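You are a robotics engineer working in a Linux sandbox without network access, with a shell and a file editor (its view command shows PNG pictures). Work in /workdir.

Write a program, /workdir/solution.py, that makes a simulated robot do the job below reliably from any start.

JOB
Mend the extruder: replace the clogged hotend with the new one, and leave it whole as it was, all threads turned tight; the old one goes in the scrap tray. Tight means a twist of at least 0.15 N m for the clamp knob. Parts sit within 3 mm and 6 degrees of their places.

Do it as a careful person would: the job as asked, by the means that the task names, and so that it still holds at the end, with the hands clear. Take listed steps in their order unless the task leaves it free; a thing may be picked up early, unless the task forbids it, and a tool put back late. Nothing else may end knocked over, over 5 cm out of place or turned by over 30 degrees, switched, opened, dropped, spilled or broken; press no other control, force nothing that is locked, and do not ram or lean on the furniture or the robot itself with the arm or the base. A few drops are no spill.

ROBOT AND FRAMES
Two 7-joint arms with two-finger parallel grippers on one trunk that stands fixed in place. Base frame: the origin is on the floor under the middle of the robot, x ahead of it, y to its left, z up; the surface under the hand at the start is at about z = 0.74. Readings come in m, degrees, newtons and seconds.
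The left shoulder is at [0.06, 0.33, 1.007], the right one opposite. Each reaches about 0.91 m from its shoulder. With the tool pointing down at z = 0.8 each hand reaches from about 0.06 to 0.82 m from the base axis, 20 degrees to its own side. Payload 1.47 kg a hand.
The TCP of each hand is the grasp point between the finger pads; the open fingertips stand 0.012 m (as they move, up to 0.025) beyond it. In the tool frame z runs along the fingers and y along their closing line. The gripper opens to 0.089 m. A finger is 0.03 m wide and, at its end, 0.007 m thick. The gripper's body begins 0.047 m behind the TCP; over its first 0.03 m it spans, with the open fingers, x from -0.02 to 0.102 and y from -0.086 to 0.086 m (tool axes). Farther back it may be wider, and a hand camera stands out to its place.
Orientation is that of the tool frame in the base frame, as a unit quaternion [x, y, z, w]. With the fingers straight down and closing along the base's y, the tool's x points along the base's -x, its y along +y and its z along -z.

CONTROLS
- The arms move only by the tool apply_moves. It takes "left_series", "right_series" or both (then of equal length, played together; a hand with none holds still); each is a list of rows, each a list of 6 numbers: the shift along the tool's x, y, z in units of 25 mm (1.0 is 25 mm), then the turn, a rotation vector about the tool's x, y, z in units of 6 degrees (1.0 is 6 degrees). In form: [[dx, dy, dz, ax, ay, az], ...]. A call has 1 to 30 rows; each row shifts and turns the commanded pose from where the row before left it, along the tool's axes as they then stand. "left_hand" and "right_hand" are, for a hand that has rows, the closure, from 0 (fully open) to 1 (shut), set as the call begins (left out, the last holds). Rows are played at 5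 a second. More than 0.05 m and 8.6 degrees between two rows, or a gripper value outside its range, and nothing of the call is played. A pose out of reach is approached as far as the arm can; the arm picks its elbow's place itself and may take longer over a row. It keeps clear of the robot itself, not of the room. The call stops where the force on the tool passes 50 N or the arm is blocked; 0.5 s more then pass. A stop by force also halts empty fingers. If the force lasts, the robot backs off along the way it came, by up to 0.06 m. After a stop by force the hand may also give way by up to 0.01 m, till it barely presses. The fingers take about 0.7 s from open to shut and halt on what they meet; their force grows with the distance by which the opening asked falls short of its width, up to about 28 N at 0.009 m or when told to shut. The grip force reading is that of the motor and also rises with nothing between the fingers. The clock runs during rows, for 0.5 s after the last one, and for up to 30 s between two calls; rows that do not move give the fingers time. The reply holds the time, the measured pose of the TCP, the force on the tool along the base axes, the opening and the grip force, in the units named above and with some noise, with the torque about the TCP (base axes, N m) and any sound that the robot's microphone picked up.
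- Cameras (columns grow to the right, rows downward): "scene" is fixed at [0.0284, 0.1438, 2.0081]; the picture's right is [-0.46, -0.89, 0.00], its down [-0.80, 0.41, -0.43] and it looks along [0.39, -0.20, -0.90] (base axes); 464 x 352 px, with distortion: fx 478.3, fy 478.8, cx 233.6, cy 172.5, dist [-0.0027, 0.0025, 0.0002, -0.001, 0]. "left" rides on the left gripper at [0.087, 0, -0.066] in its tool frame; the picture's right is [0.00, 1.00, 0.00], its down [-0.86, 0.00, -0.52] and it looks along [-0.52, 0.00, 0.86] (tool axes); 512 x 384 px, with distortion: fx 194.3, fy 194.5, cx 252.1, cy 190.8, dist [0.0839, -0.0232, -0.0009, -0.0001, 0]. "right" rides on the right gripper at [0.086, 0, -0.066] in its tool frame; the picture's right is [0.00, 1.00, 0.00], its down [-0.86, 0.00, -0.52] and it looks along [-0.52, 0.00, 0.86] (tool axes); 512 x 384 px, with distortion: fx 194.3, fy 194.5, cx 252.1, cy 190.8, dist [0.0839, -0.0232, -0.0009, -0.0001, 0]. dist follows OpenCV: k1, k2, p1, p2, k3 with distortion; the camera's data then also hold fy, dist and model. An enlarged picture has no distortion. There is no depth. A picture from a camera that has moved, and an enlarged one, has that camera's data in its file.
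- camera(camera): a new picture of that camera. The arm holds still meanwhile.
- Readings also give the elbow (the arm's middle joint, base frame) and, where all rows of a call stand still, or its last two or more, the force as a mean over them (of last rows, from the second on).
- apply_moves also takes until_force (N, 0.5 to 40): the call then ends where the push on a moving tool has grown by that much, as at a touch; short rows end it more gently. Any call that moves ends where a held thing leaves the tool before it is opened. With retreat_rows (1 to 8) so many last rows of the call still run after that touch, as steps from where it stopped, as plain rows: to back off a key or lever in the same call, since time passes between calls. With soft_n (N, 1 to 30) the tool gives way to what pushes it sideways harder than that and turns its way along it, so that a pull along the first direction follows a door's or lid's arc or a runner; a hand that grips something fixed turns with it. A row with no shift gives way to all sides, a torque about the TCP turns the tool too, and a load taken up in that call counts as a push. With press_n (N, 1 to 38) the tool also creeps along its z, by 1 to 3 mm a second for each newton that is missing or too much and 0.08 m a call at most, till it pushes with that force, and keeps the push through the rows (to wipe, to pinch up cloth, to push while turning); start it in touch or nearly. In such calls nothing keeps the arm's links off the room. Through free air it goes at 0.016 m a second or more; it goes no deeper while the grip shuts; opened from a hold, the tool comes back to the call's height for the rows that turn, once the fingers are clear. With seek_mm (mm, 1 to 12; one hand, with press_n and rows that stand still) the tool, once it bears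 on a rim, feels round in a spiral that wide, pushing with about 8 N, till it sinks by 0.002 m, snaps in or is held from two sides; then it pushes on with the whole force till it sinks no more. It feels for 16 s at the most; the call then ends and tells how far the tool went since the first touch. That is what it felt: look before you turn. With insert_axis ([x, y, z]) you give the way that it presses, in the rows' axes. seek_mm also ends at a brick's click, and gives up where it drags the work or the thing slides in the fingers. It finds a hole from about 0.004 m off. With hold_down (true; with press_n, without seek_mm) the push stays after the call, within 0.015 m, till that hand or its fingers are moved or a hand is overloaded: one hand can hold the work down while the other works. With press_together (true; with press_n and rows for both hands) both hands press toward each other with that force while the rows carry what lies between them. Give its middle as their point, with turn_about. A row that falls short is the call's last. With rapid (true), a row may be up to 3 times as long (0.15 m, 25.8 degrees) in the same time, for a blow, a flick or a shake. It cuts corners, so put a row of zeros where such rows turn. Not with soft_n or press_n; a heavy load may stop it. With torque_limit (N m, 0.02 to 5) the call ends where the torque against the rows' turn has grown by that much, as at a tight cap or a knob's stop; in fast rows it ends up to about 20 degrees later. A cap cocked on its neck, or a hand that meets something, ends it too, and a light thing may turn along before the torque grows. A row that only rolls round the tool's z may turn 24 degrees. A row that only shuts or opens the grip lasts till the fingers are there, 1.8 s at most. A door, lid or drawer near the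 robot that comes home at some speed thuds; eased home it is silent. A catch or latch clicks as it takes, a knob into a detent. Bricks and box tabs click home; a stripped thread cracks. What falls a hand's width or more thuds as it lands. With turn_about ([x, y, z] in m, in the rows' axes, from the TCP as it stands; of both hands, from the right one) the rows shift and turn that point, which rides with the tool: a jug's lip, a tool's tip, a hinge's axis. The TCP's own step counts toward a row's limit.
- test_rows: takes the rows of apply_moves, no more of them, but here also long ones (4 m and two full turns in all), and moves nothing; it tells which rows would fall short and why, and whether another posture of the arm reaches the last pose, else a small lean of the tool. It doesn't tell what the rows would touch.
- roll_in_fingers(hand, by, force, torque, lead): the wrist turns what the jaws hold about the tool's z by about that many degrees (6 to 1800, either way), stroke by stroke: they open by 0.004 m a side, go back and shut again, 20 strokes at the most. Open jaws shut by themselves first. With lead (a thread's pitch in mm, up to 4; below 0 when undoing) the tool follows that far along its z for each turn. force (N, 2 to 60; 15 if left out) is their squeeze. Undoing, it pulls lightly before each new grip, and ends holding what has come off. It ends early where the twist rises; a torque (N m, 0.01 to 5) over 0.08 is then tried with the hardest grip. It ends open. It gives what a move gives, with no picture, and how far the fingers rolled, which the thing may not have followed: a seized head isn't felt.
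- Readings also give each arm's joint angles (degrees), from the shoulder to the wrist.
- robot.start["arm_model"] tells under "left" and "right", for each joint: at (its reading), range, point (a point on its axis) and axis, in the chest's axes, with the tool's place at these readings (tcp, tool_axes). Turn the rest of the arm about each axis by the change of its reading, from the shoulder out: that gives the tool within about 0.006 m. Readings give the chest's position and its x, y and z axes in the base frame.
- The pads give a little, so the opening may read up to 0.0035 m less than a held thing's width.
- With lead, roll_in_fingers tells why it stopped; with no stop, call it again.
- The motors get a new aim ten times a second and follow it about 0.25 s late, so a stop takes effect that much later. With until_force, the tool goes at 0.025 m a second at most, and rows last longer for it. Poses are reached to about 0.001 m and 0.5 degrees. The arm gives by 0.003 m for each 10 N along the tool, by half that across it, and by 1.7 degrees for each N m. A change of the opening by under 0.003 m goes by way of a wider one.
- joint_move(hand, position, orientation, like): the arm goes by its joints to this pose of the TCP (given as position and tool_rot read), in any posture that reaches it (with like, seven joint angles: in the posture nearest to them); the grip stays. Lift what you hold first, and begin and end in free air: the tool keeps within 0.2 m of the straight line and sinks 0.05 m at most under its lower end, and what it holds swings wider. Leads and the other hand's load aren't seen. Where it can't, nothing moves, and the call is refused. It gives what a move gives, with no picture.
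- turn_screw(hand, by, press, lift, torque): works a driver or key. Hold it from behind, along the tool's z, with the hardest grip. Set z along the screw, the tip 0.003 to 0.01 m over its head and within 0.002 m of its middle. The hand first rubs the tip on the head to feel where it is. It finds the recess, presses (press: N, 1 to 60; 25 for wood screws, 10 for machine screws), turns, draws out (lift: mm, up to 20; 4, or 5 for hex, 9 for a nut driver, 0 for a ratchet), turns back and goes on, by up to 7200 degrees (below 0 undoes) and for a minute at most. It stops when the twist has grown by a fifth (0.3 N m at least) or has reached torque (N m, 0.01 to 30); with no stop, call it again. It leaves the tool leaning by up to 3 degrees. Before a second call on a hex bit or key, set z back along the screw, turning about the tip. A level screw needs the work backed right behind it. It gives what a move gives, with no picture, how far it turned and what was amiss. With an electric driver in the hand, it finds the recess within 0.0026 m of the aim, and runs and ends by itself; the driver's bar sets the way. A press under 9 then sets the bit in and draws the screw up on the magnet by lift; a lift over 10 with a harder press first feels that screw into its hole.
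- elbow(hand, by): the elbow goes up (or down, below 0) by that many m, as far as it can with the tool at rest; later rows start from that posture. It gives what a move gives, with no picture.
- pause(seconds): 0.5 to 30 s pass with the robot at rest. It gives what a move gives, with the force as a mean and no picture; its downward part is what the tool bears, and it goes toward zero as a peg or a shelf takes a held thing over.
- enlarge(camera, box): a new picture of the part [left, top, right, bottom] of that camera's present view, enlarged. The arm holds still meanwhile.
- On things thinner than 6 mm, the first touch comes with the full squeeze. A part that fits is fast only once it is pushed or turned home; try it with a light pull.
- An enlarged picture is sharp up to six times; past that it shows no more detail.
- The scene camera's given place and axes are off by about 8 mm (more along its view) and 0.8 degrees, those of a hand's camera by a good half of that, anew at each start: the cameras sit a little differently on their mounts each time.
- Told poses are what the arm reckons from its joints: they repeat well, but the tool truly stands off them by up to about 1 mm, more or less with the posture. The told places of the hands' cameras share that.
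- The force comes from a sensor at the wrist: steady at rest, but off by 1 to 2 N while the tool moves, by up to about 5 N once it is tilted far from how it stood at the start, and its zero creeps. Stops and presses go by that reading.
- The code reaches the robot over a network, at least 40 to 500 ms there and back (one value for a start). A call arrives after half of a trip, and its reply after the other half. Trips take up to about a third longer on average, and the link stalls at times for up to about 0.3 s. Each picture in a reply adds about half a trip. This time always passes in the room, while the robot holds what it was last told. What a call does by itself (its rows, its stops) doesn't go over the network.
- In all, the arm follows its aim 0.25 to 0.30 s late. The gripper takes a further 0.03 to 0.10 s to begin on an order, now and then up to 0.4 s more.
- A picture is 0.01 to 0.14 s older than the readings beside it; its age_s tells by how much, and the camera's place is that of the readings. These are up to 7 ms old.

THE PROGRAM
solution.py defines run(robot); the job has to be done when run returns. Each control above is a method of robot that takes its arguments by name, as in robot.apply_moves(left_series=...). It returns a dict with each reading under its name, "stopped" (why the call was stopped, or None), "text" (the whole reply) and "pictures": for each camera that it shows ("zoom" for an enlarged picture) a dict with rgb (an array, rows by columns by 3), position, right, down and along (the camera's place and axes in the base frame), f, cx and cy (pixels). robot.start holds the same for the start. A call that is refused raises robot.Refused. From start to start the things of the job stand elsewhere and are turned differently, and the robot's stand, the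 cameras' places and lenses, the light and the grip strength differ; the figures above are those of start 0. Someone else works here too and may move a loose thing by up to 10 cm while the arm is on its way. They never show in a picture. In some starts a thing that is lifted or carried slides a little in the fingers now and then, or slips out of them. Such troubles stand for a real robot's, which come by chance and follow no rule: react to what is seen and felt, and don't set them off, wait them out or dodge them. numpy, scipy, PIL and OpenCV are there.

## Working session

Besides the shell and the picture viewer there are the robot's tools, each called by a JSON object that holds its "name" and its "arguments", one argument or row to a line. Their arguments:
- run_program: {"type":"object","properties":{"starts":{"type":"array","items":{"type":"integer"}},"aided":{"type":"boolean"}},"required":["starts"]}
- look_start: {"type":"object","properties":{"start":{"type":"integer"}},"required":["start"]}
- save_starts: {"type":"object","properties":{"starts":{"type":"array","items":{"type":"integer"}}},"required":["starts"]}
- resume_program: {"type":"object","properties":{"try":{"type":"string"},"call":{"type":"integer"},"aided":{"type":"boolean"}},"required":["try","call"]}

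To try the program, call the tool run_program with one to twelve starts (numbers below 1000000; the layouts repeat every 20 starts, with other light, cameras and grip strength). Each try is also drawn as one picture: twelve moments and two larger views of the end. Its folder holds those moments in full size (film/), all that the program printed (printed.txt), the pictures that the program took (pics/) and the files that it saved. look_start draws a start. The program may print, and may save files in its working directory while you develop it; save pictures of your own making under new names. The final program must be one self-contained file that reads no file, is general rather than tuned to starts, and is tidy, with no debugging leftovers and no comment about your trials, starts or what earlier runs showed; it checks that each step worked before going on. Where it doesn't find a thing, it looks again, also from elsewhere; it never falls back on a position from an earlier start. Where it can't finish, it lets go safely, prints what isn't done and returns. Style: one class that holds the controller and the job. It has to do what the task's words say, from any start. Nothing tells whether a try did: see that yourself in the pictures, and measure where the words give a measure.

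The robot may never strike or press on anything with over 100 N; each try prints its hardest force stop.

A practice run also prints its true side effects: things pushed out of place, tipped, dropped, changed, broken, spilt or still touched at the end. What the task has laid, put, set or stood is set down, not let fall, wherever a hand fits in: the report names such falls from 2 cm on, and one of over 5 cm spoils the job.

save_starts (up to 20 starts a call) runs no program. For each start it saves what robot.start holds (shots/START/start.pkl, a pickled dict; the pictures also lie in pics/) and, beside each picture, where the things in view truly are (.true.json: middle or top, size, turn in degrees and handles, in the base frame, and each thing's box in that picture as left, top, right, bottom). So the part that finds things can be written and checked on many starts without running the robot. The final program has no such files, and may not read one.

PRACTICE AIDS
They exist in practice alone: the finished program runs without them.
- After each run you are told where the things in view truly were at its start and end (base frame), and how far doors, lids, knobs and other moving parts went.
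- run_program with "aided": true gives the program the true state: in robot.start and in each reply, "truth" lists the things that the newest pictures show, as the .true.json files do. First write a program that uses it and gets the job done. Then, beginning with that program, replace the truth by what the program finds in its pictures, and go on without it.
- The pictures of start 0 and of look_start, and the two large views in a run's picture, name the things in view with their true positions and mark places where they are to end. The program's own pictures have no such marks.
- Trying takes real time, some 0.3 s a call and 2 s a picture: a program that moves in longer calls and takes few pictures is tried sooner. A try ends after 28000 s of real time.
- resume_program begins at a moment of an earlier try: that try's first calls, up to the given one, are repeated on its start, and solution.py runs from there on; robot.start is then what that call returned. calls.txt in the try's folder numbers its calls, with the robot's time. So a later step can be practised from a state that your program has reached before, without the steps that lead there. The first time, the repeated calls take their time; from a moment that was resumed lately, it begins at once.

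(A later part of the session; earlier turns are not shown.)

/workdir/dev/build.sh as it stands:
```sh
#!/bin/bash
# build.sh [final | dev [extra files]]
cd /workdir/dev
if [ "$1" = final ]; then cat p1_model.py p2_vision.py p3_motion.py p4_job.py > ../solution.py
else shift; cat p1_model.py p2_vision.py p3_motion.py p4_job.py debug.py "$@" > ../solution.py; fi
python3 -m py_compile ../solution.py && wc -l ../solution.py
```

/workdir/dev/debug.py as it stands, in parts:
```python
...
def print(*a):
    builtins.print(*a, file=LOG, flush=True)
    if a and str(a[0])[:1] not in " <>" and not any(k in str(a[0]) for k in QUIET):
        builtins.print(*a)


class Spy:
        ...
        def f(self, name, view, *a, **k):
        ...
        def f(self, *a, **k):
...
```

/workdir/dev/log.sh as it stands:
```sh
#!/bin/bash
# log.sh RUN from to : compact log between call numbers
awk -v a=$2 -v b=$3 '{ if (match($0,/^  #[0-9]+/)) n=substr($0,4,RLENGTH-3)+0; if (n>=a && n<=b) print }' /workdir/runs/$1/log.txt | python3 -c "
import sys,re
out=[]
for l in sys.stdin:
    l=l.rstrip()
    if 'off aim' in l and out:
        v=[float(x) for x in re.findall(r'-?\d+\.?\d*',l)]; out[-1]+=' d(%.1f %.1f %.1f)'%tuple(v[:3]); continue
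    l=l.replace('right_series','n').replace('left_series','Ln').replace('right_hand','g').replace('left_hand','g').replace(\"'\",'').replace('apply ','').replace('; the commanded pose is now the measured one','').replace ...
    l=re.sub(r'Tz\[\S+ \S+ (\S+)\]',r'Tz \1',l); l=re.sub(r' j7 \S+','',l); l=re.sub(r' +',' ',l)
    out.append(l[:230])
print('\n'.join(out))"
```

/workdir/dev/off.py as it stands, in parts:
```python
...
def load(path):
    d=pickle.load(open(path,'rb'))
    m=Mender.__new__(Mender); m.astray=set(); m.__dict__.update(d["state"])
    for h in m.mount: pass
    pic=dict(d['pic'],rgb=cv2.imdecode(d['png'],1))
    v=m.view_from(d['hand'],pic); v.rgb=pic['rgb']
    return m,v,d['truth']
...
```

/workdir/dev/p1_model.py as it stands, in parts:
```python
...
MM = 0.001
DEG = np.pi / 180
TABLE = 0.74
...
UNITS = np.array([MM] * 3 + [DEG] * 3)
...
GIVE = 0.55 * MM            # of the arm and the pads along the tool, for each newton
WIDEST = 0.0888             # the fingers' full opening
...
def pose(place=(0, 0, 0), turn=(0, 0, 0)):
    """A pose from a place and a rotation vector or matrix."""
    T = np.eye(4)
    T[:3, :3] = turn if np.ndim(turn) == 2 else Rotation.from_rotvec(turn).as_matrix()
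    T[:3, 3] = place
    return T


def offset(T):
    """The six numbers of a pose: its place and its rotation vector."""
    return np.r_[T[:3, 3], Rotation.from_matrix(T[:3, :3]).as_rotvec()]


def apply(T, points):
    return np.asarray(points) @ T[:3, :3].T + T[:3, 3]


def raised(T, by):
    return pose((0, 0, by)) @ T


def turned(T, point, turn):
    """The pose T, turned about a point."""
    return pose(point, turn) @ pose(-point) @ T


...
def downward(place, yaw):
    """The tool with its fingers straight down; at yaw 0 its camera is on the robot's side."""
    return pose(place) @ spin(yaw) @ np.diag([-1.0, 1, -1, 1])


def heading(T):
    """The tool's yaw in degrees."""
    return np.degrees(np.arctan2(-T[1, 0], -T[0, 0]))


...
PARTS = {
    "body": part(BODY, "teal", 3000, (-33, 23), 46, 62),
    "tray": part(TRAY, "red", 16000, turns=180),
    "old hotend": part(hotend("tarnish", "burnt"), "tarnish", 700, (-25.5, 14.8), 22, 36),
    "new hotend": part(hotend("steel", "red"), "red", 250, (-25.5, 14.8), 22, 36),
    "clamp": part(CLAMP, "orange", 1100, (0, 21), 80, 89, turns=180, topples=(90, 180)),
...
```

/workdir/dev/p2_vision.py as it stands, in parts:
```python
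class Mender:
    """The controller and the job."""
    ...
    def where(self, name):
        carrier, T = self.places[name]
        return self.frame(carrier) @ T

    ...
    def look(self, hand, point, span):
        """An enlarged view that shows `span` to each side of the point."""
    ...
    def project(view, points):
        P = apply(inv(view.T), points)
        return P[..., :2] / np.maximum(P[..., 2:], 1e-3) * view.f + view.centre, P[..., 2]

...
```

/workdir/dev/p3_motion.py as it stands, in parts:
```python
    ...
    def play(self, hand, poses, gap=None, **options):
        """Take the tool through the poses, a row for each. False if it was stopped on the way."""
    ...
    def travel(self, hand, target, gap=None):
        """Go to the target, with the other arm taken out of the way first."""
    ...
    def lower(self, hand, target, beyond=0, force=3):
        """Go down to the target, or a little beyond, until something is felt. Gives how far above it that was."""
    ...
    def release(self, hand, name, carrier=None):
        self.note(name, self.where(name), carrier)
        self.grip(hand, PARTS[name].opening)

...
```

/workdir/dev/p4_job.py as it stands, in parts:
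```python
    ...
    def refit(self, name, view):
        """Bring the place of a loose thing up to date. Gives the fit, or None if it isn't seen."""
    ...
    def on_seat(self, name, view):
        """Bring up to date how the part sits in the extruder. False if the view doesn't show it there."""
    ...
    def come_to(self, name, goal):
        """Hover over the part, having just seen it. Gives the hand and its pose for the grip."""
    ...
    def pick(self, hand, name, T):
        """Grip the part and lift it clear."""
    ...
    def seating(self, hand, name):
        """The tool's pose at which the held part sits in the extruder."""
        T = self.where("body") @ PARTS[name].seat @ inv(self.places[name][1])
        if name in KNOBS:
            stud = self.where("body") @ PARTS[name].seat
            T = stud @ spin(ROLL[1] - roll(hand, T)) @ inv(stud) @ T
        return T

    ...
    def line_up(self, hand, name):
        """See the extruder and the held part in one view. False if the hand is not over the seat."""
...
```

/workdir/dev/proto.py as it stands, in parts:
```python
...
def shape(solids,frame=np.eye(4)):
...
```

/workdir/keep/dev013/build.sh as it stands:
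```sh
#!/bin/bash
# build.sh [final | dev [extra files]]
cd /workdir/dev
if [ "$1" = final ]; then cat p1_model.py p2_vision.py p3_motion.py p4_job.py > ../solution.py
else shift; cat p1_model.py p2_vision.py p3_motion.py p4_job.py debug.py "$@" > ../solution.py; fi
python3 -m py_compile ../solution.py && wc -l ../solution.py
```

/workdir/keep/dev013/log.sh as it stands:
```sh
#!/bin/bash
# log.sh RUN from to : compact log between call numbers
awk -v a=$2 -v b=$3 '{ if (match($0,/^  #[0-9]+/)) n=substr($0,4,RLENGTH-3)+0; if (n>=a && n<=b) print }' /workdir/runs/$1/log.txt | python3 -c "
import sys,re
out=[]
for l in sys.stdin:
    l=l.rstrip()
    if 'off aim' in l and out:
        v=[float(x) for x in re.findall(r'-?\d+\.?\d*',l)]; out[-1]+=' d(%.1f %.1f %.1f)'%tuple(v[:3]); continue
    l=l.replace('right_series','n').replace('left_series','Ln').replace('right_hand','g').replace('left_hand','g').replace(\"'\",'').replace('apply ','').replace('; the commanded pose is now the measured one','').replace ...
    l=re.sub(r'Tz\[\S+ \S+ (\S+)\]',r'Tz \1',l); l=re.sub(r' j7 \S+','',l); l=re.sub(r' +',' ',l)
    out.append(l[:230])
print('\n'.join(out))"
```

```bash
cd /workdir/dev; grep -n "> bring" ../runs/024_start13/log.txt | tail -3; n=$(grep "> bring clamp seat" ../runs/024_start13/log.txt | sed 's/.*call \([0-9]*\).*/\1/'); ./log.sh 024_start13 $n $((n+26)) | grep -v "^< is_at\|^> is_at\|^< see\|^> lower\|^> see\|^< spot" | cut -c1-190;  grep "fit.* clamp #" ../runs/024_start13/log.txt | head -4
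```

```text
326:> bring old hotend tray (after call 115)
440:> bring new hotend seat (after call 149)
520:> bring clamp seat (after call 163)
 #164 t370 {g: 0.0 n: 8} p[655.2 -295.0 837.9] ely -0.13 F[-0.5 0.0 -0.1] Tz 0.0 gap88.8/0.0 d(-0.6 0.1 -0.1)
 fit(0.0s) clamp #165: edge 0.98 cover 0.87 [655.4 -295.2 721.1 | 8.1 -0.0 -0.0]
> pick right clamp (after call 165)
 #166 t375 {uf: 4 n: 17} p[655.4 -295.9 756.7] ely -0.12 F[-0.2 0.0 0.0] Tz 0.01 gap88.8/0.0 d(-0.0 -0.7 -1.0)
< lower -0.0010312667664020836
 #167 t376 {g: 0.234 n: 1} p[654.8 -295.0 756.9] ely -0.12 F[-0.6 0.1 0.1] Tz 0.01 gap80.0/28.0 mean[-0.4 0.03 0.07] d(-0.6 0.2 -0.8)
 #168 t377 {uf: 12 n: 6} p[655.6 -294.9 784.1] ely -0.12 F[-0.3 0.0 -0.1] Tz 0.0 gap80.0/27.0 d(0.2 0.3 -0.8)
> put right clamp seat (after call 168)
> seat right clamp (after call 168)
 #169 t381 {n: 16} p[670.5 -99.7 813.6] ely -0.10 F[-0.2 0.0 -0.4] Tz 0.01 gap80.0/28.0 d(-0.4 -0.2 -1.2)
> line_up right clamp (after call 169)
 fit(0.1s) clamp #170: edge 0.94 cover 0.68 [671.5 -99.9 777.8 | 22.4 -0.4 -0.1]
 fit(0.1s) body #170: edge 0.88 cover 0.71 [670.7 -99.1 740.4 | 22.7 0.1 0.1]
< line_up True
 #171 t383 {uf: 3 n: 3} p[670.2 -98.9 802.9] ely -0.10 F[-0.4 -0.1 -0.1] Tz 0.0 gap80.0/28.0 d(0.2 -0.0 -0.6)
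< lower -0.0005656804841314145
> line_up right clamp (after call 171)
 fit(0.1s) clamp #172: edge 0.94 cover 0.69 [671.0 -99.4 766.9 | 23.0 0.2 -0.1]
 fit(0.1s) body #172: edge 0.81 cover 0.70 [670.9 -99.3 740.2 | 22.8 -0.1 0.1]
< line_up True
 #173 t386 {uf: 3 n: 9} p[670.9 -99.3 777.4] ely -0.10 F[-0.3 0.2 0.7] Tz 0.01 gap80.0/28.0 STOP row 9 : the force on the tool changed by as much as was asked; the commanded pose now lies on
 #174 t387 {uf: 3 n: 2} p[669.5 -98.8 777.6] ely -0.10 F[-0.5 0.0 0.7] Tz 0.0 gap80.0/28.0 STOP row 2 : the force on the tool changed by as much as was asked; the commanded pose now lies on 
< lower 0.001942757024845032
> put right clamp seat (after call 174)
> seat right clamp (after call 174)
 #175 t389 {n: 5} p[670.2 -99.3 814.8] ely -0.11 F[-0.6 -0.2 -0.2] Tz 0.01 gap80.0/28.0 d(0.1 -0.3 0.0)
> line_up right clamp (after call 175)
 fit(0.1s) clamp #176: edge 0.96 cover 0.67 [670.9 -99.5 778.9 | 22.5 0.2 0.3]
 fit(0.1s) body #176: edge 0.87 cover 0.72 [670.5 -99.4 740.4 | 22.5 0.1 0.1]
< line_up True
 #177 t390 {uf: 3 n: 3} p[669.8 -98.6 803.5] ely -0.10 F[-0.5 0.1 0.4] Tz 0.01 gap80.0/28.0 d(0.2 0.5 -0.1)
< lower -4.5820912616290066e-05
> line_up right clamp (after call 177)
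 fit(0.1s) clamp #178: edge 0.94 cover 0.70 [670.4 -99.3 767.7 | 22.5 0.2 0.3]
 fit(0.1s) body #178: edge 0.85 cover 0.70 [670.5 -99.5 740.1 | 22.5 -0.0 0.1]
< line_up True
 #179 t393 {uf: 3 n: 9} p[669.7 -99.1 777.3] ely -0.10 F[-0.5 -0.3 0.7] Tz 0.01 gap80.0/28.0 STOP row 9 : the force on the tool changed by as much as was asked; the commanded pose now lies o
 #180 t394 {uf: 3 n: 2} p[670.2 -98.9 777.2] ely -0.10 F[-0.3 -0.3 0.3] Tz 0.01 gap80.0/28.0 STOP row 2 : the force on the tool changed by as much as was asked; the commanded pose now lies o
< lower 0.0016669344558423171
> put right clamp seat (after call 180)
> set_aside right clamp right (after call 180)
 #181 t399 {n: 18} p[494.2 -59.4 785.8] ely -0.05 F[-0.4 -0.1 -0.2] Tz 0.02 gap80.0/27.0 d(0.2 -0.0 1.1)
 fit(0.1s) clamp #182: edge 0.95 cover 0.72 [494.9 -59.7 750.0 | 37.6 0.0 0.1]
 #183 t402 {uf: 2.5 n: 11} p[494.1 -60.0 757.0] ely -0.04 F[-0.1 0.1 0.7] Tz 0.01 gap80.0/28.0 STOP row 11 : the force on the tool changed by as much as was asked; the commanded pose now lie
< lower 0.00027365287729275156
 #184 t402 {g: 0.0 n: 1} p[493.6 -59.4 757.0] ely -0.04 F[-0.5 -0.1 0.1] Tz 0.0 gap88.8/0.0 mean[-0.28 0.03 0.1] d(-0.5 0.6 0.4)
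> come_to clamp seat (after call 184)
 #185 t405 {g: 0.0 n: 8} p[494.8 -59.2 838.5] ely -0.06 F[-0.5 0.0 0.0] Tz 0.0 gap88.8/0.0 d(-0.1 1.1 0.5)
 fit(0.0s) clamp #186: edge 1.00 cover 0.91 [495.2 -60.7 721.2 | 37.3 -0.0 -0.0]
> pick right clamp (after call 186)
 #187 t409 {uf: 4 n: 17} p[495.3 -61.4 758.1] ely -0.04 F[-0.4 -0.1 -0.2] Tz 0.01 gap88.8/0.0 d(0.1 -0.7 0.4)
< lower 0.00036873323359787324
 #188 t410 {g: 0.234 n: 1} p[495.3 -61.4 758.4] ely -0.04 F[-0.4 -0.1 0.6] Tz 0.0 gap80.0/28.0 mean[-0.43 -0.11 0.33] d(0.1 -0.7 0.7)
 #189 t412 {uf: 12 n: 6} p[495.2 -61.0 786.7] ely -0.05 F[-0.3 0.1 -0.2] Tz 0.0 gap80.0/28.0 d(0.1 -0.3 0.3)
> put right clamp seat (after call 189)
> seat right clamp (after call 189)
  fit(0.1s) clamp #106: edge 0.82 cover 0.86 [670.5 -99.4 740.7 | 22.6 -0.1 0.0]
  fit(0.0s) clamp #111: edge 0.97 cover 0.77 [655.3 -296.2 747.6 | 8.0 0.1 0.1]
  fit(0.0s) clamp #115: edge 0.99 cover 0.92 [655.8 -295.2 721.1 | 8.1 -0.0 -0.0]
  fit(0.0s) clamp #165: edge 0.98 cover 0.87 [655.4 -295.2 721.1 | 8.1 -0.0 -0.0]
```

```bash
cd /workdir/dev; export OMP_NUM_THREADS=1; ./log.sh 024_start13 149 164 | grep -v "^< is_at\|^> is_at\|^< see\|^> lower\|^> see\|^< spot" | cut -c1-170; grep "fit.* old hotend #" ../runs/024_start13/log.txt | head -2;  grep "^< lower" ../runs/024_start13/log.txt | awk '{printf "%.1f ", $3*1000}'; cat > /tmp/w.py <<'EOF'
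import sys; sys.path.insert(0,'/workdir/dev')
from off import *
R='/workdir/runs/024_start13/'
ims=[]
for n in (117,163):
    m,v,truth=load(glob.glob(R+f'v{n:03d}r.pkl')[0]); ims.append(cv2.resize(v.rgb[90:330,120:400],(700,600),interpolation=cv2.INTER_CUBIC))
    print([t for t in truth if 'hotend' in t['name'] and 'clamp' not in t['name']])
cv2.imwrite('/workdir/pics/m.png',np.hstack(ims)[...,::-1])
EOF
python3 /tmp/w.py
```

```text
 #150 t340 {Ln: 16} p[349.6 421.0 1049.4] ely 0.48 F[-0.6 -0.2 0.1] Tz -0.01 gap36.0/0.0 d(-0.4 1.0 -0.6)
 #151 t343 {g: 0.595 n: 14} p[506.8 -59.0 839.0] ely -0.04 F[-0.4 0.0 -0.1] Tz 0.01 gap36.0/0.0 d(0.4 0.2 1.0)
 fit(0.2s) new hotend #152: edge 0.63 cover 0.73 [498.1 -85.5 731.8 | -119.3 -0.0 -0.0]
 search(1.3s) new hotend #152: edge 0.87 cover 0.75 [498.6 -85.7 731.6 | -120.7 0.0 -0.1]
> pick right new hotend (after call 152)
 #153 t349 {uf: 4 n: 15} p[510.8 -63.3 771.7] ely -0.04 F[-0.5 0.0 0.0] Tz 0.0 gap36.0/0.0 d(-0.9 0.5 -0.5)
< lower -0.00046362433464508523
 #154 t350 {g: 0.887 n: 1} p[510.8 -63.3 771.8] ely -0.04 F[-0.6 0.0 0.2] Tz 0.0 gap22.0/28.0 mean[-0.49 -0.01 0.18] d(-0.9 0.5 -0.4)
 #155 t352 {uf: 12 n: 6} p[511.3 -63.5 799.9] ely -0.04 F[-0.5 0.1 -0.7] Tz 0.01 gap22.0/28.0 d(-0.4 0.3 0.1)
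> put right new hotend seat (after call 155)
> seat right new hotend (after call 155)
 #156 t355 {rapid: True n: 12} p[647.4 -109.5 829.2] ely -0.09 F[-0.4 0.3 -0.5] Tz 0.0 gap22.0/28.0 d(-0.1 -0.1 -0.5)
> line_up right new hotend (after call 156)
 fit(0.3s) new hotend #157: edge 0.70 cover 0.83 [670.0 -100.3 789.2 | 22.8 0.5 0.3]
 fit(0.3s) new hotend #157: edge 0.71 cover 0.82 [669.2 -100.7 788.4 | 22.7 0.9 0.3]
 fit(0.3s) new hotend #157: edge 0.71 cover 0.81 [669.0 -100.7 788.3 | 22.7 1.0 0.3]
 fit(0.2s) new hotend #157: edge 0.49 cover 0.28 [664.4 -102.3 780.1 | 22.8 0.1 0.2]
 fit(0.1s) new hotend #157: edge 0.36 cover 0.05 [672.1 -100.1 776.4 | 22.6 0.3 0.2]
 fit(0.2s) new hotend #157: edge 0.72 cover 0.81 [668.8 -100.8 788.1 | 22.7 1.3 0.4]
 fit(0.2s) new hotend #157: edge 0.72 cover 0.80 [668.1 -100.9 787.5 | 22.9 2.2 0.4]
 fit(0.3s) new hotend #157: edge 0.33 cover 0.50 [667.8 -101.5 779.0 | 22.6 16.1 0.2]
 fit(0.1s) new hotend #157: edge 0.30 cover 0.05 [665.8 -101.9 770.8 | 22.9 10.9 0.3]
 fit(0.2s) new hotend #157: edge 0.71 cover 0.81 [669.0 -100.7 788.3 | 22.7 1.0 0.3]
 fit(0.2s) new hotend #157: edge 0.50 cover 0.88 [671.2 -99.9 790.4 | 22.8 -9.4 0.3]
 fit(0.2s) new hotend #157: edge 0.46 cover 0.86 [673.0 -99.1 788.0 | 22.8 -14.7 0.3]
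 fit(0.1s) new hotend #157: edge 0.28 cover 0.75 [672.5 -99.5 780.6 | 22.8 -6.8 0.3]
 fit(0.1s) body #157: edge 0.91 cover 0.74 [670.7 -99.8 740.5 | 23.0 0.1 0.0]
< line_up True
 #158 t359 {uf: 3 n: 5} p[648.1 -108.1 807.4] ely -0.09 F[-0.4 0.3 -0.3] Tz 0.02 gap22.0/28.0 d(-0.3 0.7 -0.8)
< lower -0.0007648916053932808
> line_up right new hotend (after call 158)
 fit(0.2s) new hotend #159: edge 0.68 cover 0.82 [670.4 -100.0 766.8 | 23.3 0.4 -0.0]
 fit(0.3s) new hotend #159: edge 0.68 cover 0.82 [670.4 -100.0 766.8 | 23.3 0.5 -0.1]
 fit(0.2s) new hotend #159: edge 0.68 cover 0.82 [670.3 -100.0 766.7 | 23.3 0.5 -0.0]
 fit(0.1s) new hotend #159: edge 0.33 cover 0.05 [669.4 -99.8 755.9 | 23.1 -0.0 -0.1]
 fit(0.1s) new hotend #159: edge 0.29 cover 0.05 [669.2 -99.5 752.9 | 23.2 0.2 -0.1]
 fit(0.3s) new hotend #159: edge 0.68 cover 0.82 [670.3 -100.0 766.7 | 23.4 0.6 -0.1]
 fit(0.2s) new hotend #159: edge 0.39 cover 0.58 [664.9 -102.3 758.6 | 23.2 13.6 -0.2]
 fit(0.2s) new hotend #159: edge 0.41 cover 0.58 [665.4 -102.1 755.8 | 23.2 14.5 -0.2]
 fit(0.2s) new hotend #159: edge 0.35 cover 0.37 [661.7 -103.1 749.4 | 23.1 17.0 -0.2]
 fit(0.2s) new hotend #159: edge 0.68 cover 0.81 [670.4 -100.0 766.9 | 23.3 0.4 -0.0]
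 fit(0.2s) new hotend #159: edge 0.48 cover 0.84 [672.0 -99.4 768.4 | 22.8 -7.8 -0.2]
 fit(0.2s) new hotend #159: edge 0.42 cover 0.82 [673.9 -98.4 765.8 | 23.1 -15.8 -0.0]
 fit(0.1s) new hotend #159: edge 0.25 cover 0.75 [673.4 -98.0 758.2 | 23.3 -8.7 -0.1]
 fit(0.1s) body #159: edge 0.86 cover 0.73 [670.7 -100.0 740.2 | 22.9 0.1 0.1]
< line_up True
 #160 t365 {uf: 3 n: 9} p[648.4 -107.9 781.0] ely -0.08 F[0.3 -0.1 0.6] Tz 0.0 gap22.0/28.0 STOP row 9 : the force on the tool changed by as much as was asked; the comman
< lower 0.0009047708098521845
 #161 t366 {g: 0.595 n: 1} p[647.3 -108.4 780.9] ely -0.08 F[-0.3 -0.1 0.1] Tz 0.01 gap36.0/0.0 mean[-0.24 -0.03 0.11] d(-1.1 -0.5 0.2)
> come_to new hotend seat (after call 161)
 #162 t368 {g: 0.595 n: 6} p[647.0 -109.7 838.5] ely -0.09 F[-0.4 0.0 0.1] Tz 0.01 gap36.0/0.0 d(-0.3 0.2 0.5)
 fit(0.1s) body #163: edge 0.85 cover 0.67 [671.5 -99.3 740.9 | 22.7 -0.0 -0.0]
 fit(0.2s) new hotend #163: edge 0.85 cover 0.85 [671.8 -99.1 740.7 | 21.7 -2.2 0.2]
> bring clamp seat (after call 163)
> come_to clamp seat (after call 163)
 #164 t370 {g: 0.0 n: 8} p[655.2 -295.0 837.9] ely -0.13 F[-0.5 0.0 -0.1] Tz 0.0 gap88.8/0.0 d(-0.6 0.1 -0.1)
 fit(0.0s) clamp #165: edge 0.98 cover 0.87 [655.4 -295.2 721.1 | 8.1 -0.0 -0.0]
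> pick right clamp (after call 165)
  fit(0.2s) old hotend #117: edge 0.90 cover 0.80 [671.1 -99.0 740.3 | 23.0 -0.0 0.4]
  fit(0.2s) old hotend #122: edge 0.66 cover 0.84 [554.8 48.6 759.2 | 37.5 0.2 -0.1]
-0.8 -0.3 0.4 -0.7 0.2 -0.5 0.1 -0.7 0.3 0.1 -0.9 -0.2 0.3 -0.5 -0.8 0.9 -1.0 -0.6 1.9 -0.0 1.7 0.3 0.4 0.5 2.1 0.3 1.6 -0.3 0.2 0.2 2.2 -0.4 1.6 -0.4 0.2 0.9 1.8 -0.5 2.1 0.4 -0.2 -0.4 1.6 -0.1 1.9 0.2 0.3 0.2 2.0 0.0 1.5 -0.6 1.8 [{'name': 'new hotend', 'centre': [0.513, -0.061, 0.751], 'size': [0.022, 0.068, 0.022], 'yaw': 150.0, 'tilt': 0, 'foot_top_z': [0.74, 0.762]}, {'name': 'clogged hotend', 'centre': [0.645, -0.109, 0.759], 'size': [0.022, 0.068, 0.022], 'yaw': -66.0, 'tilt': 0, 'foot_top_z': [0.748, 0.77]}]
[{'name': 'new hotend', 'centre': [0.645, -0.109, 0.759], 'size': [0.022, 0.068, 0.022], 'yaw': -68.0, 'tilt': 3, 'foot_top_z': [0.746, 0.772]}, {'name': 'clogged hotend', 'centre': [0.622, 0.177, 0.755], 'size': [0.022, 0.068, 0.022], 'yaw': -37.0, 'tilt': 0, 'foot_top_z': [0.744, 0.766]}]
```

View /workdir/pics/m.png

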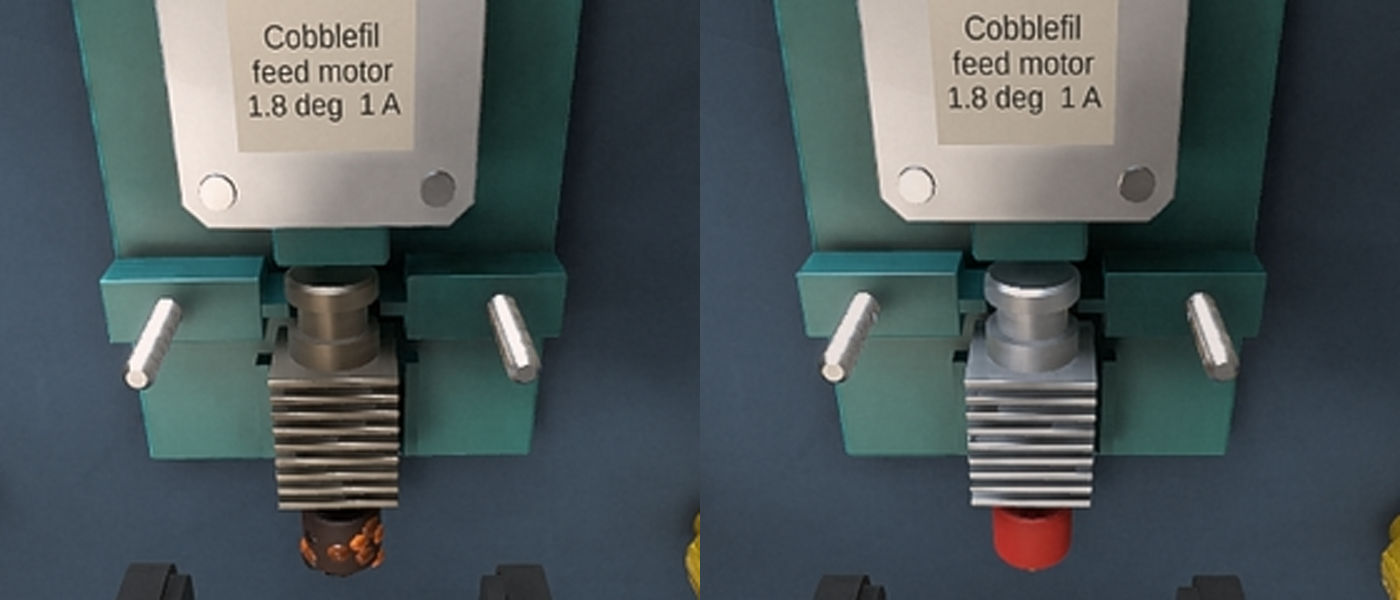

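```bash
cd /workdir/dev; export OMP_NUM_THREADS=1 OPENBLAS_NUM_THREADS=1; cat > t21.py <<'EOF'
from off import *
import re
from multiprocessing import Pool
def one(f):
    log=open(f).read(); out=[]
    steps=re.split(r'> bring ',log)[1:]
    for s in steps:
        k=re.match(r'(new hotend|clamp|shroud) seat',s)
        if not k or '< is_at True' not in s: continue
        name=k[1]
        shorts=re.findall(r'< lower (\S+)',s)
        n=re.findall(r'fit\S* body #(\d+)',s)[-1]
        p=glob.glob(f'{f[:-8]}/v{int(n):03d}?.pkl')
        if not p or not shorts: continue
        try:
            m,v,truth=load(p[0]); m.refit('body',v); m.on_seat(name,v)
        except Exception as e: continue
        T=m.places[name][1]; pts=PARTS[name].shape.points
        d=apply(T,pts)-pts
        out.append((name,f[14:-8],float(shorts[-1])*1000,norm(d,axis=1).max()*1000,d[:,2].max()*1000,np.ptp(d[:,2])*1000,*(offset(T)/UNITS)))
    return out
fs=sorted(glob.glob('/workdir/runs/01[3-9]*/log.txt')+glob.glob('/workdir/runs/02*/log.txt'))
with Pool(4) as P: rows=sum(P.map(one,fs),[])
np.set_printoptions(linewidth=200,suppress=True)
print('short maxd maxz ptpz | x y z rx ry rz')
for name in ('new hotend','clamp','shroud'):
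    R=[r for r in rows if r[0]==name and not (r[1]=='024_start13')]; A=np.array([r[2:] for r in R])
    print(name,len(R)); 
    for t,a in (('mean',A.mean(0)),('std',A.std(0)),('min',A.min(0)),('max',A.max(0))): print('  ',t,np.round(a,2))
    for r in sorted(R,key=lambda r:-r[5])[:3]: print('     ',r[1],np.round(r[2:],2))
print([np.round(r[2:],2) for r in rows if r[1]=='024_start13'])
EOF
python3 t21.py
```

```text
short maxd maxz ptpz | x y z rx ry rz
new hotend 44
   mean [ 0.23  0.87  0.09  0.46  0.31 -0.03  0.01  0.11 -0.34 -0.22]
   std [0.57 0.39 0.58 0.52 0.3  0.29 0.57 0.26 0.51 0.3 ]
   min [-0.76  0.3  -1.2   0.02 -0.26 -0.73 -1.24 -0.47 -2.45 -0.93]
   max [1.32 2.12 1.61 2.65 1.21 0.51 1.5  0.9  0.17 0.34]
      018_start0 [ 0.04  1.99  0.83  2.65  0.86 -0.19  0.56 -0.08 -2.45 -0.93]
      018_start15 [ 0.91  2.12  0.54  2.51  1.21  0.02  0.28  0.08 -2.32 -0.07]
      015_start39 [-0.57  1.36 -0.47  0.84 -0.02  0.07 -0.57  0.07 -0.77  0.05]
clamp 42
   mean [ 0.13  0.97  0.52  0.18  0.53 -0.04  0.43 -0.01 -0.18  0.04]
   std [0.36 0.29 0.41 0.11 0.3  0.43 0.41 0.12 0.21 0.21]
   min [-0.73  0.22 -0.29  0.02 -0.16 -0.95 -0.41 -0.23 -0.62 -0.81]
   max [0.72 1.72 1.63 0.51 0.97 1.04 1.46 0.32 0.27 0.56]
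      019_start14 [ 0.56  1.11  0.89  0.51  0.68  0.32  0.64  0.32 -0.26  0.56]
      024_start9 [ 0.36  0.94  0.78  0.42  0.71  0.16  0.57  0.24 -0.41  0.36]
      016_start56 [-0.73  0.78  0.1   0.37  0.68 -0.48 -0.08 -0.23 -0.23 -0.01]
shroud 41
   mean [ 0.21  0.87  0.25  0.56  0.35 -0.01  0.06 -0.01 -0.32  0.04]
   std [0.33 0.22 0.36 0.27 0.28 0.44 0.34 0.26 0.25 0.21]
   min [-0.6   0.38 -0.6   0.03 -0.35 -0.79 -0.73 -0.48 -0.86 -0.43]
   max [0.88 1.42 1.09 1.13 0.94 0.95 0.75 0.68 0.19 0.39]
      015_start44 [ 0.29  1.06  0.82  1.13 -0.35  0.5   0.44  0.43 -0.67 -0.25]
      013_start40 [-0.37  1.42 -0.35  1.04  0.32  0.05 -0.73 -0.46 -0.54  0.02]
      024_start18 [ 0.47  0.82  0.39  0.98  0.24  0.78 -0.09  0.68 -0.13  0.16]
[array([ 0.9 ,  1.6 ,  1.22,  2.4 ,  0.34,  0.02,  0.96,  0.17, -2.18, -0.95])]
```

```bash
cd /workdir/dev; export OMP_NUM_THREADS=1 OPENBLAS_NUM_THREADS=1; for r in 018_start0 018_start15; do echo $r; awk '/> bring new hotend seat/{f=1} f&&/> bring|^< lower|Stopped|mended|DROP/{print}' ../runs/$r/log.txt | awk '/^< lower/{printf "%.1f ", $3*1000; next}{printf "\n%s ", $0}' | cut -c1-200 | head -12; echo; done; cat > /tmp/w.py <<'EOF'
import sys; sys.path.insert(0,'/workdir/dev')
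from off import *
R='/workdir/runs/024_start13/'
ims=[]
for n in (157,159):
    m,v,truth=load(glob.glob(R+f'v{n:03d}r.pkl')[0]); c=m.project(v,apply(m.where('body'),(0,0,0.015)))[0].astype(int)
    ims.append(cv2.resize(v.rgb[max(c[1]-60,0):c[1]+60,c[0]-70:c[0]+70],(630,540),interpolation=cv2.INTER_CUBIC))
cv2.imwrite('/workdir/pics/m.png',np.hstack(ims)[...,::-1])
EOF
python3 /tmp/w.py
```

```text
018_start0

> bring new hotend seat (after call 150) 0.0 
DROP new hotend seat 1.0 from 58 mm, off body 36 (call 156) 
> bring clamp seat (after call 160) -0.4 -0.8 3.3 -0.2 2.2 -0.1 0.2 0.1 2.1 -0.0 2.0 -0.3 0.3 -0.2 2.1 0.0 2.0 -0.6 -0.6 -1.3 2.2 -0.4 23.4 0.3 -0.4 -0.7 2.1 0.2 2.3 0.1 -0.9 -1.0 2.3 0.2 1.8 -0.3 
Stopped: the clamp did not get there in many tries. 

018_start15

> bring new hotend seat (after call 135) 0.3 
DROP new hotend seat 0.0 from 38 mm, off body 139 (call 141) 0.0 0.4 0.9 
> bring clamp seat (after call 160) -0.1 -0.5 2.7 -0.4 2.1 0.5 0.2 0.6 2.3 -0.8 2.5 0.6 -0.1 -0.2 2.1 -0.4 1.9 0.4 -0.3 0.7 2.1 0.1 2.1 0.1 0.4 -0.1 1.9 -0.1 2.2 -0.0 -0.1 0.3 0.5 
> bring shroud seat (after call 278) -0.6 
DROP shroud seat 0.6 from 58 mm, off body 87 (call 286) -0.4 0.0 -0.7 -0.1 0.9 
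> bring left knob seat (after call 343) -0.1 -0.3 0.0 
> bring right knob seat (after call 388) -0.4 0.3 -0.1 -0.3 
The extruder is mended, and the old hotend lies in the scrap tray. 
```

View /workdir/pics/m.png

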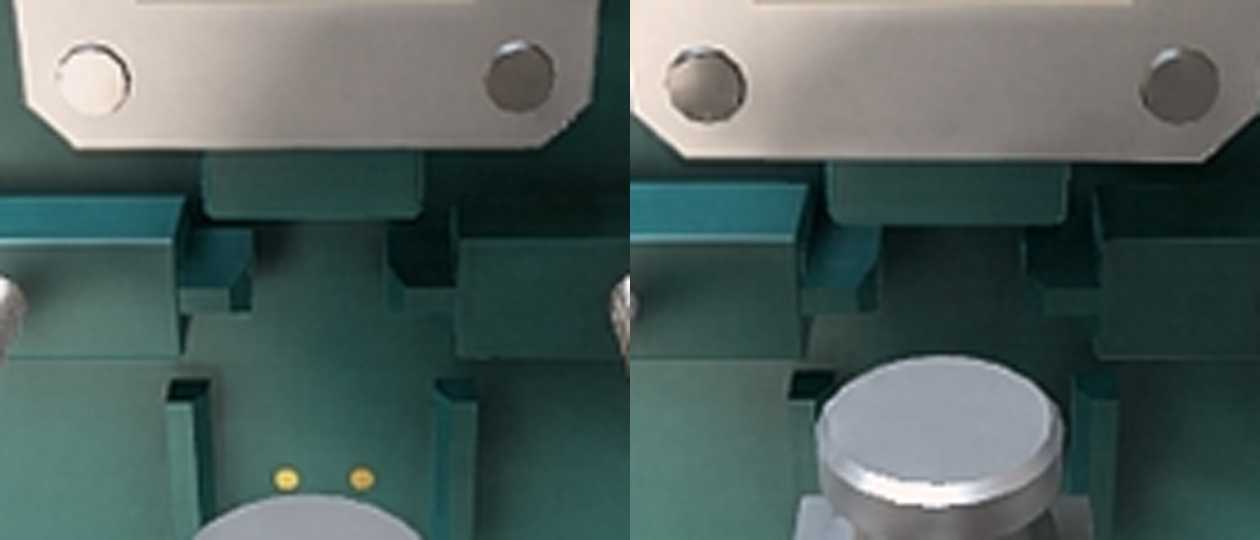

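```bash
cd /workdir/dev; cat x5.py | head -30; sed -n 150,165p ../runs/024_start13/calls.txt | cut -c1-120
```

```text
def experiment(robot):
    m = Mender(robot)
    h = "right"
    for hand in SHOULDER:
        m.chart(m.view_from(hand, robot.start["pictures"][hand]))
    def rep(tag):
        r = m.reply
        builtins.print(tag, round(r["clock"]), r["right_position"], r["right_elbow"], r["right_joint angles"], r["stopped"], round(roll(h, m.tool(h))))
    def el(by):
        m.call("elbow", hand=h, by=by); rep(f"elbow {by}")
        if by == -0.05: builtins.print(m.reply["text"][:300])
    P = np.array([0.58, -0.08, 0])
    m.travel(h, m.over(h, P, TABLE + 0.14, 20)); rep("r20")
    el(0.1); el(-0.02); el(-0.05); el(0.1); el(-0.01); el(-0.02); el(0.1)
    m.travel(h, m.over(h, P, TABLE + 0.14, 120)); rep("r120")
    el(0.1); el(-0.01); el(0.1)
    m.travel(h, m.over(h, P, TABLE + 0.14, 220)); rep("r220")
    el(0.1)
    m.travel(h, m.over(h, P, TABLE + 0.14, 300)); rep("r300")
    el(0.1); el(-0.01); el(0.1)
    for i in range(3):
        m.wind(h, "left knob", 15, m.aim[h][:3, 3]); rep("w15")
        m.wind(h, "left knob", 303, m.aim[h][:3, 3]); rep("w303")
    m.wind(h, "left knob", 15, m.aim[h][:3, 3]); rep("w15")
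    el(-0.06)
    for i in range(3):
        m.wind(h, "left knob", 303, m.aim[h][:3, 3]); rep("w303")
        m.wind(h, "left knob", 15, m.aim[h][:3, 3]); rep("w15")
150 340.0 s apply_moves
151 343.4 s apply_moves
152 343.5 s enlarge
153 348.8 s apply_moves
154 349.8 s apply_moves
155 351.6 s apply_moves
156 354.7 s apply_moves
157 354.8 s enlarge
158 359.4 s apply_moves
159 359.4 s enlarge
160 364.9 s apply_moves
161 366.0 s apply_moves
162 367.8 s apply_moves
163 367.9 s enlarge
164 370.4 s apply_moves
165 370.4 s enlarge
```

```bash
cd /workdir/dev; cat > x10.py <<'EOF'


def experiment(robot):
    m = Mender.__new__(Mender)
    m.__dict__.update(pickle.load(open("/workdir/runs/024_start13/v159r.pkl", "rb"))["state"])
    m.robot = robot
    h, name = "right", "new hotend"
    plain = m.seating
    cases = [(0, 0, 0), (0.6, 0, 0), (-0.6, 0, 0), (1.2, 0, 0), (-1.2, 0, 0), (1.8, 0, 0), (-1.8, 0, 0), (0, 0.7, 0), (0, -0.7, 0), (0, 1.4, 0), (0, -1.4, 0), (0, 0, 1.5), (0, 0, -1.5), (0, 0, 0)]
    for dx, dy, yaw in cases:
        m.travel(h, raised(m.seating(h, name), 0.028))
        m.line_up(h, name)
        m.lower(h, raised(m.seating(h, name), 0.028))
        m.line_up(h, name)
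        B = m.where("body")
        T = B @ turned(pose((dx * MM, dy * MM, 0)), np.array([-0.025, 0, 0]), (0, 0, yaw * DEG)) @ inv(B) @ m.seating(h, name)
        short = m.lower(h, T, beyond=2 * MM)
        at = offset(inv(B) @ m.where(name)) / UNITS
        m.release(h, name)
        m.places[name] = "body", PARTS[name].seat
        h, T = m.come_to(name, "seat")
        t = {t["name"]: t for t in robot.truth}
        a, b = t["new hotend"], t["extruder body"]
        builtins.print((dx, dy, yaw), "short", round(short * 1000, 1), "at", np.round(at, 1), "seen", np.round(offset(m.places[name][1]) / UNITS, 1), "tilt", a["tilt"], a["foot_top_z"], a["yaw"] - b["yaw"])
        m.pick(h, name, T)
EOF
./build.sh dev x10.py
```

```text
1541 ../solution.py
```

{"name": "resume_program", "arguments": {
  "try": "024_start13",
  "call": 159,
  "aided": true
}}

```text
start 13: the program ran to its end; ended at 670 s after 155 calls; force stops 0; side effects: ph hotend is still touched; picture: runs/025_start13/film.png
truly, at the start (base frame, m): extruder body middle [0.701, -0.083, 0.761], turned -74.0 degrees; new hotend middle [0.513, -0.061, 0.751], turned 150.0 degrees; hotend clamp middle [0.689, -0.087, 0.765], turned -74.0 degrees; fan shroud middle [0.669, -0.093, 0.766], turned -74.0 degrees; clamp knob middle [0.681, -0.059, 0.787], turned -74.0 degrees; clamp knob middle [0.697, -0.115, 0.787], turned -74.0 degrees; clogged hotend middle [0.663, -0.095, 0.759], turned -74.0 degrees; scrap top [0.625, 0.18, 0.744], turned -90.0 degrees; scrap tray middle [0.625, 0.18, 0.754], turned -90.0 degrees; plug-in relay middle [0.616, 0.325, 0.764], turned -90.0 degrees; blade fuse middle [0.616, 0.37, 0.759], turned -90.0 degrees; terminal plug middle [0.664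, 0.344, 0.759], turned -90.0 degrees; parts stand middle [0.64, 0.37, 0.748], turned -90.0 degrees; blade fuse middle [0.616, 0.415, 0.759], turned -90.0 degrees; terminal plug middle [0.664, 0.396, 0.759], turned -90.0 degrees
truly, at the end (base frame, m): extruder body middle [0.686, -0.101, 0.761], turned -66.0 degrees; new hotend middle [0.652, -0.116, 0.787], turned -67.0 degrees; hotend clamp middle [0.655, -0.294, 0.746], turned -81.0 degrees; fan shroud middle [0.549, -0.168, 0.758], turned -67.0 degrees; clamp knob middle [0.579, -0.029, 0.751], turned 71.0 degrees; clamp knob middle [0.645, -0.205, 0.751], turned 59.0 degrees; clogged hotend middle [0.622, 0.177, 0.755], turned -37.0 degrees; scrap top [0.625, 0.18, 0.744], turned -90.0 degrees; leaflet middle [0.914, -0.156, 0.873], turned -91.0 degrees; scrap tray middle [0.625, 0.18, 0.754], turned -90.0 degrees; blade fuse middle [0.616, 0.415, 0.759], turned -90.0 degrees; blade fuse middle [0.616, 0.37, 0.759], turned -90.0 degrees; plug-in relay middle [0.616, 0.325, 0.764], turned -90.0 degrees; parts stand middle [0.64, 0.37, 0.748], turned -90.0 degrees; terminal plug middle [0.664, 0.396, 0.759], turned -90.0 degrees; terminal plug middle [0.664, 0.344, 0.759], turned -90.0 degrees
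(0, 0, 0) short 0.2 at [-0.3 -0.2  0.3 -0.  -0.2 -0.2] seen [ 0.9  0.1  0.5  0.1 -2.  -0.7] tilt 3 [0.746, 0.772] 0.0
(0.6, 0, 0) short 0.5 at [ 1.1  0.3  0.6  0.2 -0.2  0.1] seen [ 1.   0.2 -0.6  0.3 -1.7 -0.1] tilt 4 [0.746, 0.773] 1.0
(-0.6, 0, 0) short -0.1 at [ 0.1 -0.1 -0.1  0.2 -0.  -0.2] seen [ 0.8  0.   0.5  0.2 -2.3 -1.1] tilt 3 [0.746, 0.772] 0.0
(1.2, 0, 0) short 0.1 at [ 2.  -0.3  0.3 -0.3 -0.4  0.1] seen [ 1.3  0.3 -1.   0.7 -1.9 -0.5] tilt 4 [0.746, 0.773] 0.0
(-1.2, 0, 0) short -0.5 at [-0.3  0.  -0.4  0.1 -0.2 -0.3] seen [ 0.7 -0.   0.5  0.1 -2.2 -1. ] tilt 3 [0.746, 0.772] -1.0
(1.8, 0, 0) short 0.1 at [ 2.3 -0.1  0.2  0.1 -0.2 -0.2] seen [ 1.2 -0.1 -1.3 -0.2 -1.8 -0.6] tilt 4 [0.746, 0.773] 0.0
(-1.8, 0, 0) short -0.2 at [-1.5 -0.3 -0.2 -0.2 -0.1 -0.2] seen [-0.2 -0.   0.4  0.3 -0.2 -0.6] tilt 0 [0.748, 0.77] 0.0
(0, 0.7, 0) short -0.3 at [-0.   0.  -0.3 -0.   0.  -0.1] seen [-0.1  0.3 -0.2  0.2  0.4 -0.6] tilt 0 [0.748, 0.77] 0.0
(0, -0.7, 0) short 0.4 at [ 0.7 -0.4  0.5  0.  -0.4 -0. ] seen [ 0.7  0.1  0.5  0.2 -1.8 -0.8] tilt 3 [0.746, 0.772] -1.0
(0, 1.4, 0) short 0.1 at [-0.3  1.   0.1  0.  -0.1 -0. ] seen [ 0.6  0.1  0.7  0.1 -1.5 -0.1] tilt 3 [0.746, 0.772] 0.0
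(0, -1.4, 0) short 0.2 at [ 0.5 -0.4  0.3  0.3 -0.2  0.2] seen [ 0.7  0.   0.6  0.1 -2.  -0.4] tilt 3 [0.746, 0.772] 0.0
(0, 0, 1.5) short 0.6 at [ 0.4  0.   0.7 -0.1 -0.2  1.4] seen [ 1.   0.2 -0.6  0.3 -1.9  0.6] tilt 3 [0.746, 0.772] 1.0
(0, 0, -1.5) short 0.9 at [ 0.3 -0.6  1.  -0.2 -0.1 -1.6] seen [ 0.6  0.2  0.1  0.3 -2.   0.2] tilt 3 [0.746, 0.772] 1.0
(0, 0, 0) short 0.4 at [ 0.9  0.1  0.4 -0.1 -0.  -0.1] seen [ 1.   0.1  0.2  0.1 -1.6 -0.6] tilt 3 [0.746, 0.772] -1.0
```

```bash
cd /workdir/dev; grep -il "sound\|heard\|click" ../runs/02[345]*/log.txt | head -3; cat > x10.py <<'EOF'


def experiment(robot):
    m = Mender.__new__(Mender)
    m.__dict__.update(pickle.load(open("/workdir/runs/024_start13/v159r.pkl", "rb"))["state"])
    m.robot = robot
    h, name = "right", "new hotend"
    cases = [(0, "look"), (0, 8), (0, 16), (0, "x"), (0, "y"), (-1.5, 0), (-2.0, 0), (-2.5, 0), (-3.0, 0), (-1.0, 0), (0, "x"), (0, 16)]
    for dx, how in cases:
        m.travel(h, raised(m.seating(h, name), 0.028))
        m.line_up(h, name)
        m.lower(h, raised(m.seating(h, name), 0.028))
        m.line_up(h, name)
        B = m.where("body")
        T = B @ pose((dx * MM, 0, 0)) @ inv(B) @ m.seating(h, name)
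        short = m.lower(h, T, beyond=2 * MM)
        at = offset(inv(B) @ m.where(name)) / UNITS
        A = m.aim[h]
        if how in ("x", "y"):
            d = np.array((1, 0, 0) if how == "x" else (0, 1, 0)) * 1.5 * MM
            P = raised(A, -2 * GIVE)
            m.play(h, [P, P @ pose(d), P @ pose(d), P, P @ pose(-d), P @ pose(-d), P, P])
        elif how and how != "look":
            m.play(h, [raised(A, -how * GIVE)] * 3)
        F = m.reply["right_wrist_force"], m.reply["right_wrist_torque"]
        m.play(h, [A])
        m.release(h, name)
        m.places[name] = "body", PARTS[name].seat
        if how == "look":
            for k, turn in enumerate((-90, 90)):
                c = apply(B, (0, 0, 0.019))
                D = downward((*c[:2], TABLE + 0.1), heading(m.aim[h] if not k else A) + turn) @ pose((0.01, 0, 0))
                m.travel(h, D, WIDEST)
                v = m.look(h, c, 0.025)
                cv2.imwrite(f"side{k}.png", v.rgb[..., ::-1])
        h, T = m.come_to(name, "seat")
        t = {t["name"]: t for t in robot.truth}
        a, b = t["new hotend"], t["extruder body"]
        builtins.print((dx, how), "short", round(short * 1000, 1), "at", np.round(at[:3], 1), F, "seen", np.round(offset(m.places[name][1]) / UNITS, 1), "tilt", a["tilt"])
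        m.pick(h, name, T)
EOF
./build.sh dev x10.py
```

```text
1556 ../solution.py
```

{"name": "resume_program", "arguments": {
  "try": "024_start13",
  "call": 159,
  "aided": true
}}

```text
start 13: the program ran to its end; ended at 650 s after 155 calls; force stops 0; side effects: ph hotend is still touched; picture: runs/026_start13/film.png
truly, at the start (base frame, m): extruder body middle [0.701, -0.083, 0.761], turned -74.0 degrees; new hotend middle [0.513, -0.061, 0.751], turned 150.0 degrees; hotend clamp middle [0.689, -0.087, 0.765], turned -74.0 degrees; fan shroud middle [0.669, -0.093, 0.766], turned -74.0 degrees; clamp knob middle [0.681, -0.059, 0.787], turned -74.0 degrees; clamp knob middle [0.697, -0.115, 0.787], turned -74.0 degrees; clogged hotend middle [0.663, -0.095, 0.759], turned -74.0 degrees; scrap top [0.625, 0.18, 0.744], turned -90.0 degrees; scrap tray middle [0.625, 0.18, 0.754], turned -90.0 degrees; plug-in relay middle [0.616, 0.325, 0.764], turned -90.0 degrees; blade fuse middle [0.616, 0.37, 0.759], turned -90.0 degrees; terminal plug middle [0.664, 0.344, 0.759], turned -90.0 degrees; parts stand middle [0.64, 0.37, 0.748], turned -90.0 degrees; blade fuse middle [0.616, 0.415, 0.759], turned -90.0 degrees; terminal plug middle [0.664, 0.396, 0.759], turned -90.0 degrees
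truly, at the end (base frame, m): extruder body middle [0.687, -0.103, 0.761], turned -65.0 degrees; new hotend middle [0.651, -0.12, 0.786], turned -66.0 degrees; hotend clamp middle [0.655, -0.294, 0.746], turned -81.0 degrees; fan shroud middle [0.549, -0.168, 0.758], turned -67.0 degrees; clamp knob middle [0.579, -0.029, 0.751], turned 71.0 degrees; clamp knob middle [0.645, -0.205, 0.751], turned 59.0 degrees; clogged hotend middle [0.622, 0.177, 0.755], turned -37.0 degrees; scrap top [0.625, 0.18, 0.744], turned -90.0 degrees; leaflet middle [0.914, -0.156, 0.873], turned -91.0 degrees; scrap tray middle [0.625, 0.18, 0.754], turned -90.0 degrees; blade fuse middle [0.616, 0.415, 0.759], turned -90.0 degrees; blade fuse middle [0.616, 0.37, 0.759], turned -90.0 degrees; plug-in relay middle [0.616, 0.325, 0.764], turned -90.0 degrees; parts stand middle [0.64, 0.37, 0.748], turned -90.0 degrees; terminal plug middle [0.664, 0.396, 0.759], turned -90.0 degrees; terminal plug middle [0.664, 0.344, 0.759], turned -90.0 degrees
(0, 'look') short 0.5 at [-0.3 -0.2  0.5] ([-0.1, 0.2, 0.3], [0.0, -0.11, 0.0]) seen [ 0.4  0.1  0.8  0.2 -2.2 -0.6] tilt 3
(0, 8) short 0.1 at [-0.1  0.2  0.1] ([-2.5, -0.2, 6.0], [0.09, -0.14, 0.02]) seen [ 0.8  0.1  0.6  0.1 -2.3 -0.3] tilt 3
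(0, 16) short 0.3 at [ 0.7 -0.4  0.4] ([-4.0, 0.1, 11.6], [0.1, -0.22, 0.05]) seen [ 0.5  0.1  0.7  0.2 -1.9 -0.4] tilt 3
(0, 'x') short 0.3 at [0.5 0.  0.4] ([-0.9, 0.5, 2.8], [0.06, -0.13, 0.03]) seen [ 0.8  0.1 -0.2  0.1 -1.8 -1. ] tilt 3
(0, 'y') short -0.5 at [ 0.9  0.  -0.2] ([-0.6, -0.4, 3.0], [0.08, -0.11, 0.0]) seen [ 0.7  0.  -0.4  0.1 -1.8 -0.8] tilt 3
(-1.5, 0) short -0.6 at [-1.3  0.2 -0.6] ([-0.5, 0.2, 0.3], [0.02, -0.05, 0.01]) seen [ 0.2  0.2  0.6  0.2  0.1 -0.6] tilt 0
(-2.0, 0) short 0.7 at [-1.4  0.1  0.7] ([0.2, 0.1, 0.4], [0.01, -0.05, 0.0]) seen [-0.1  0.3  1.   0.3 -0.2 -0.3] tilt 0
(-2.5, 0) short 0.7 at [-2.1 -0.3  0.7] ([0.2, 0.1, 0.7], [0.03, -0.05, 0.01]) seen [-0.3  0.1  2.6  0.3 -2.8 -0.4] tilt 3
(-3.0, 0) short 0.5 at [-2.7 -0.   0.5] ([0.1, 0.0, 0.8], [0.03, -0.01, 0.01]) seen [-0.5  0.   3.2  0.1 -2.6 -0.2] tilt 3
(-1.0, 0) short -0.2 at [-0.9 -0.4 -0.1] ([0.1, -0.2, 0.6], [0.05, 0.02, 0.0]) seen [ 0.  -0.1 -0.1  0.4  0.  -0.2] tilt 0
(0, 'x') short 0.5 at [0.8 0.  0.6] ([0.0, -0.4, 2.9], [0.07, -0.03, 0.01]) seen [ 0.4  0.1  0.7  0.1 -2.2 -0.7] tilt 3
(0, 16) short 1.0 at [-0.4  0.2  0.9] ([-2.5, 0.5, 12.1], [0.14, -0.18, 0.04]) seen [ 0.1 -0.1  0.4  0.2 -0.1 -0.5] tilt 0
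```

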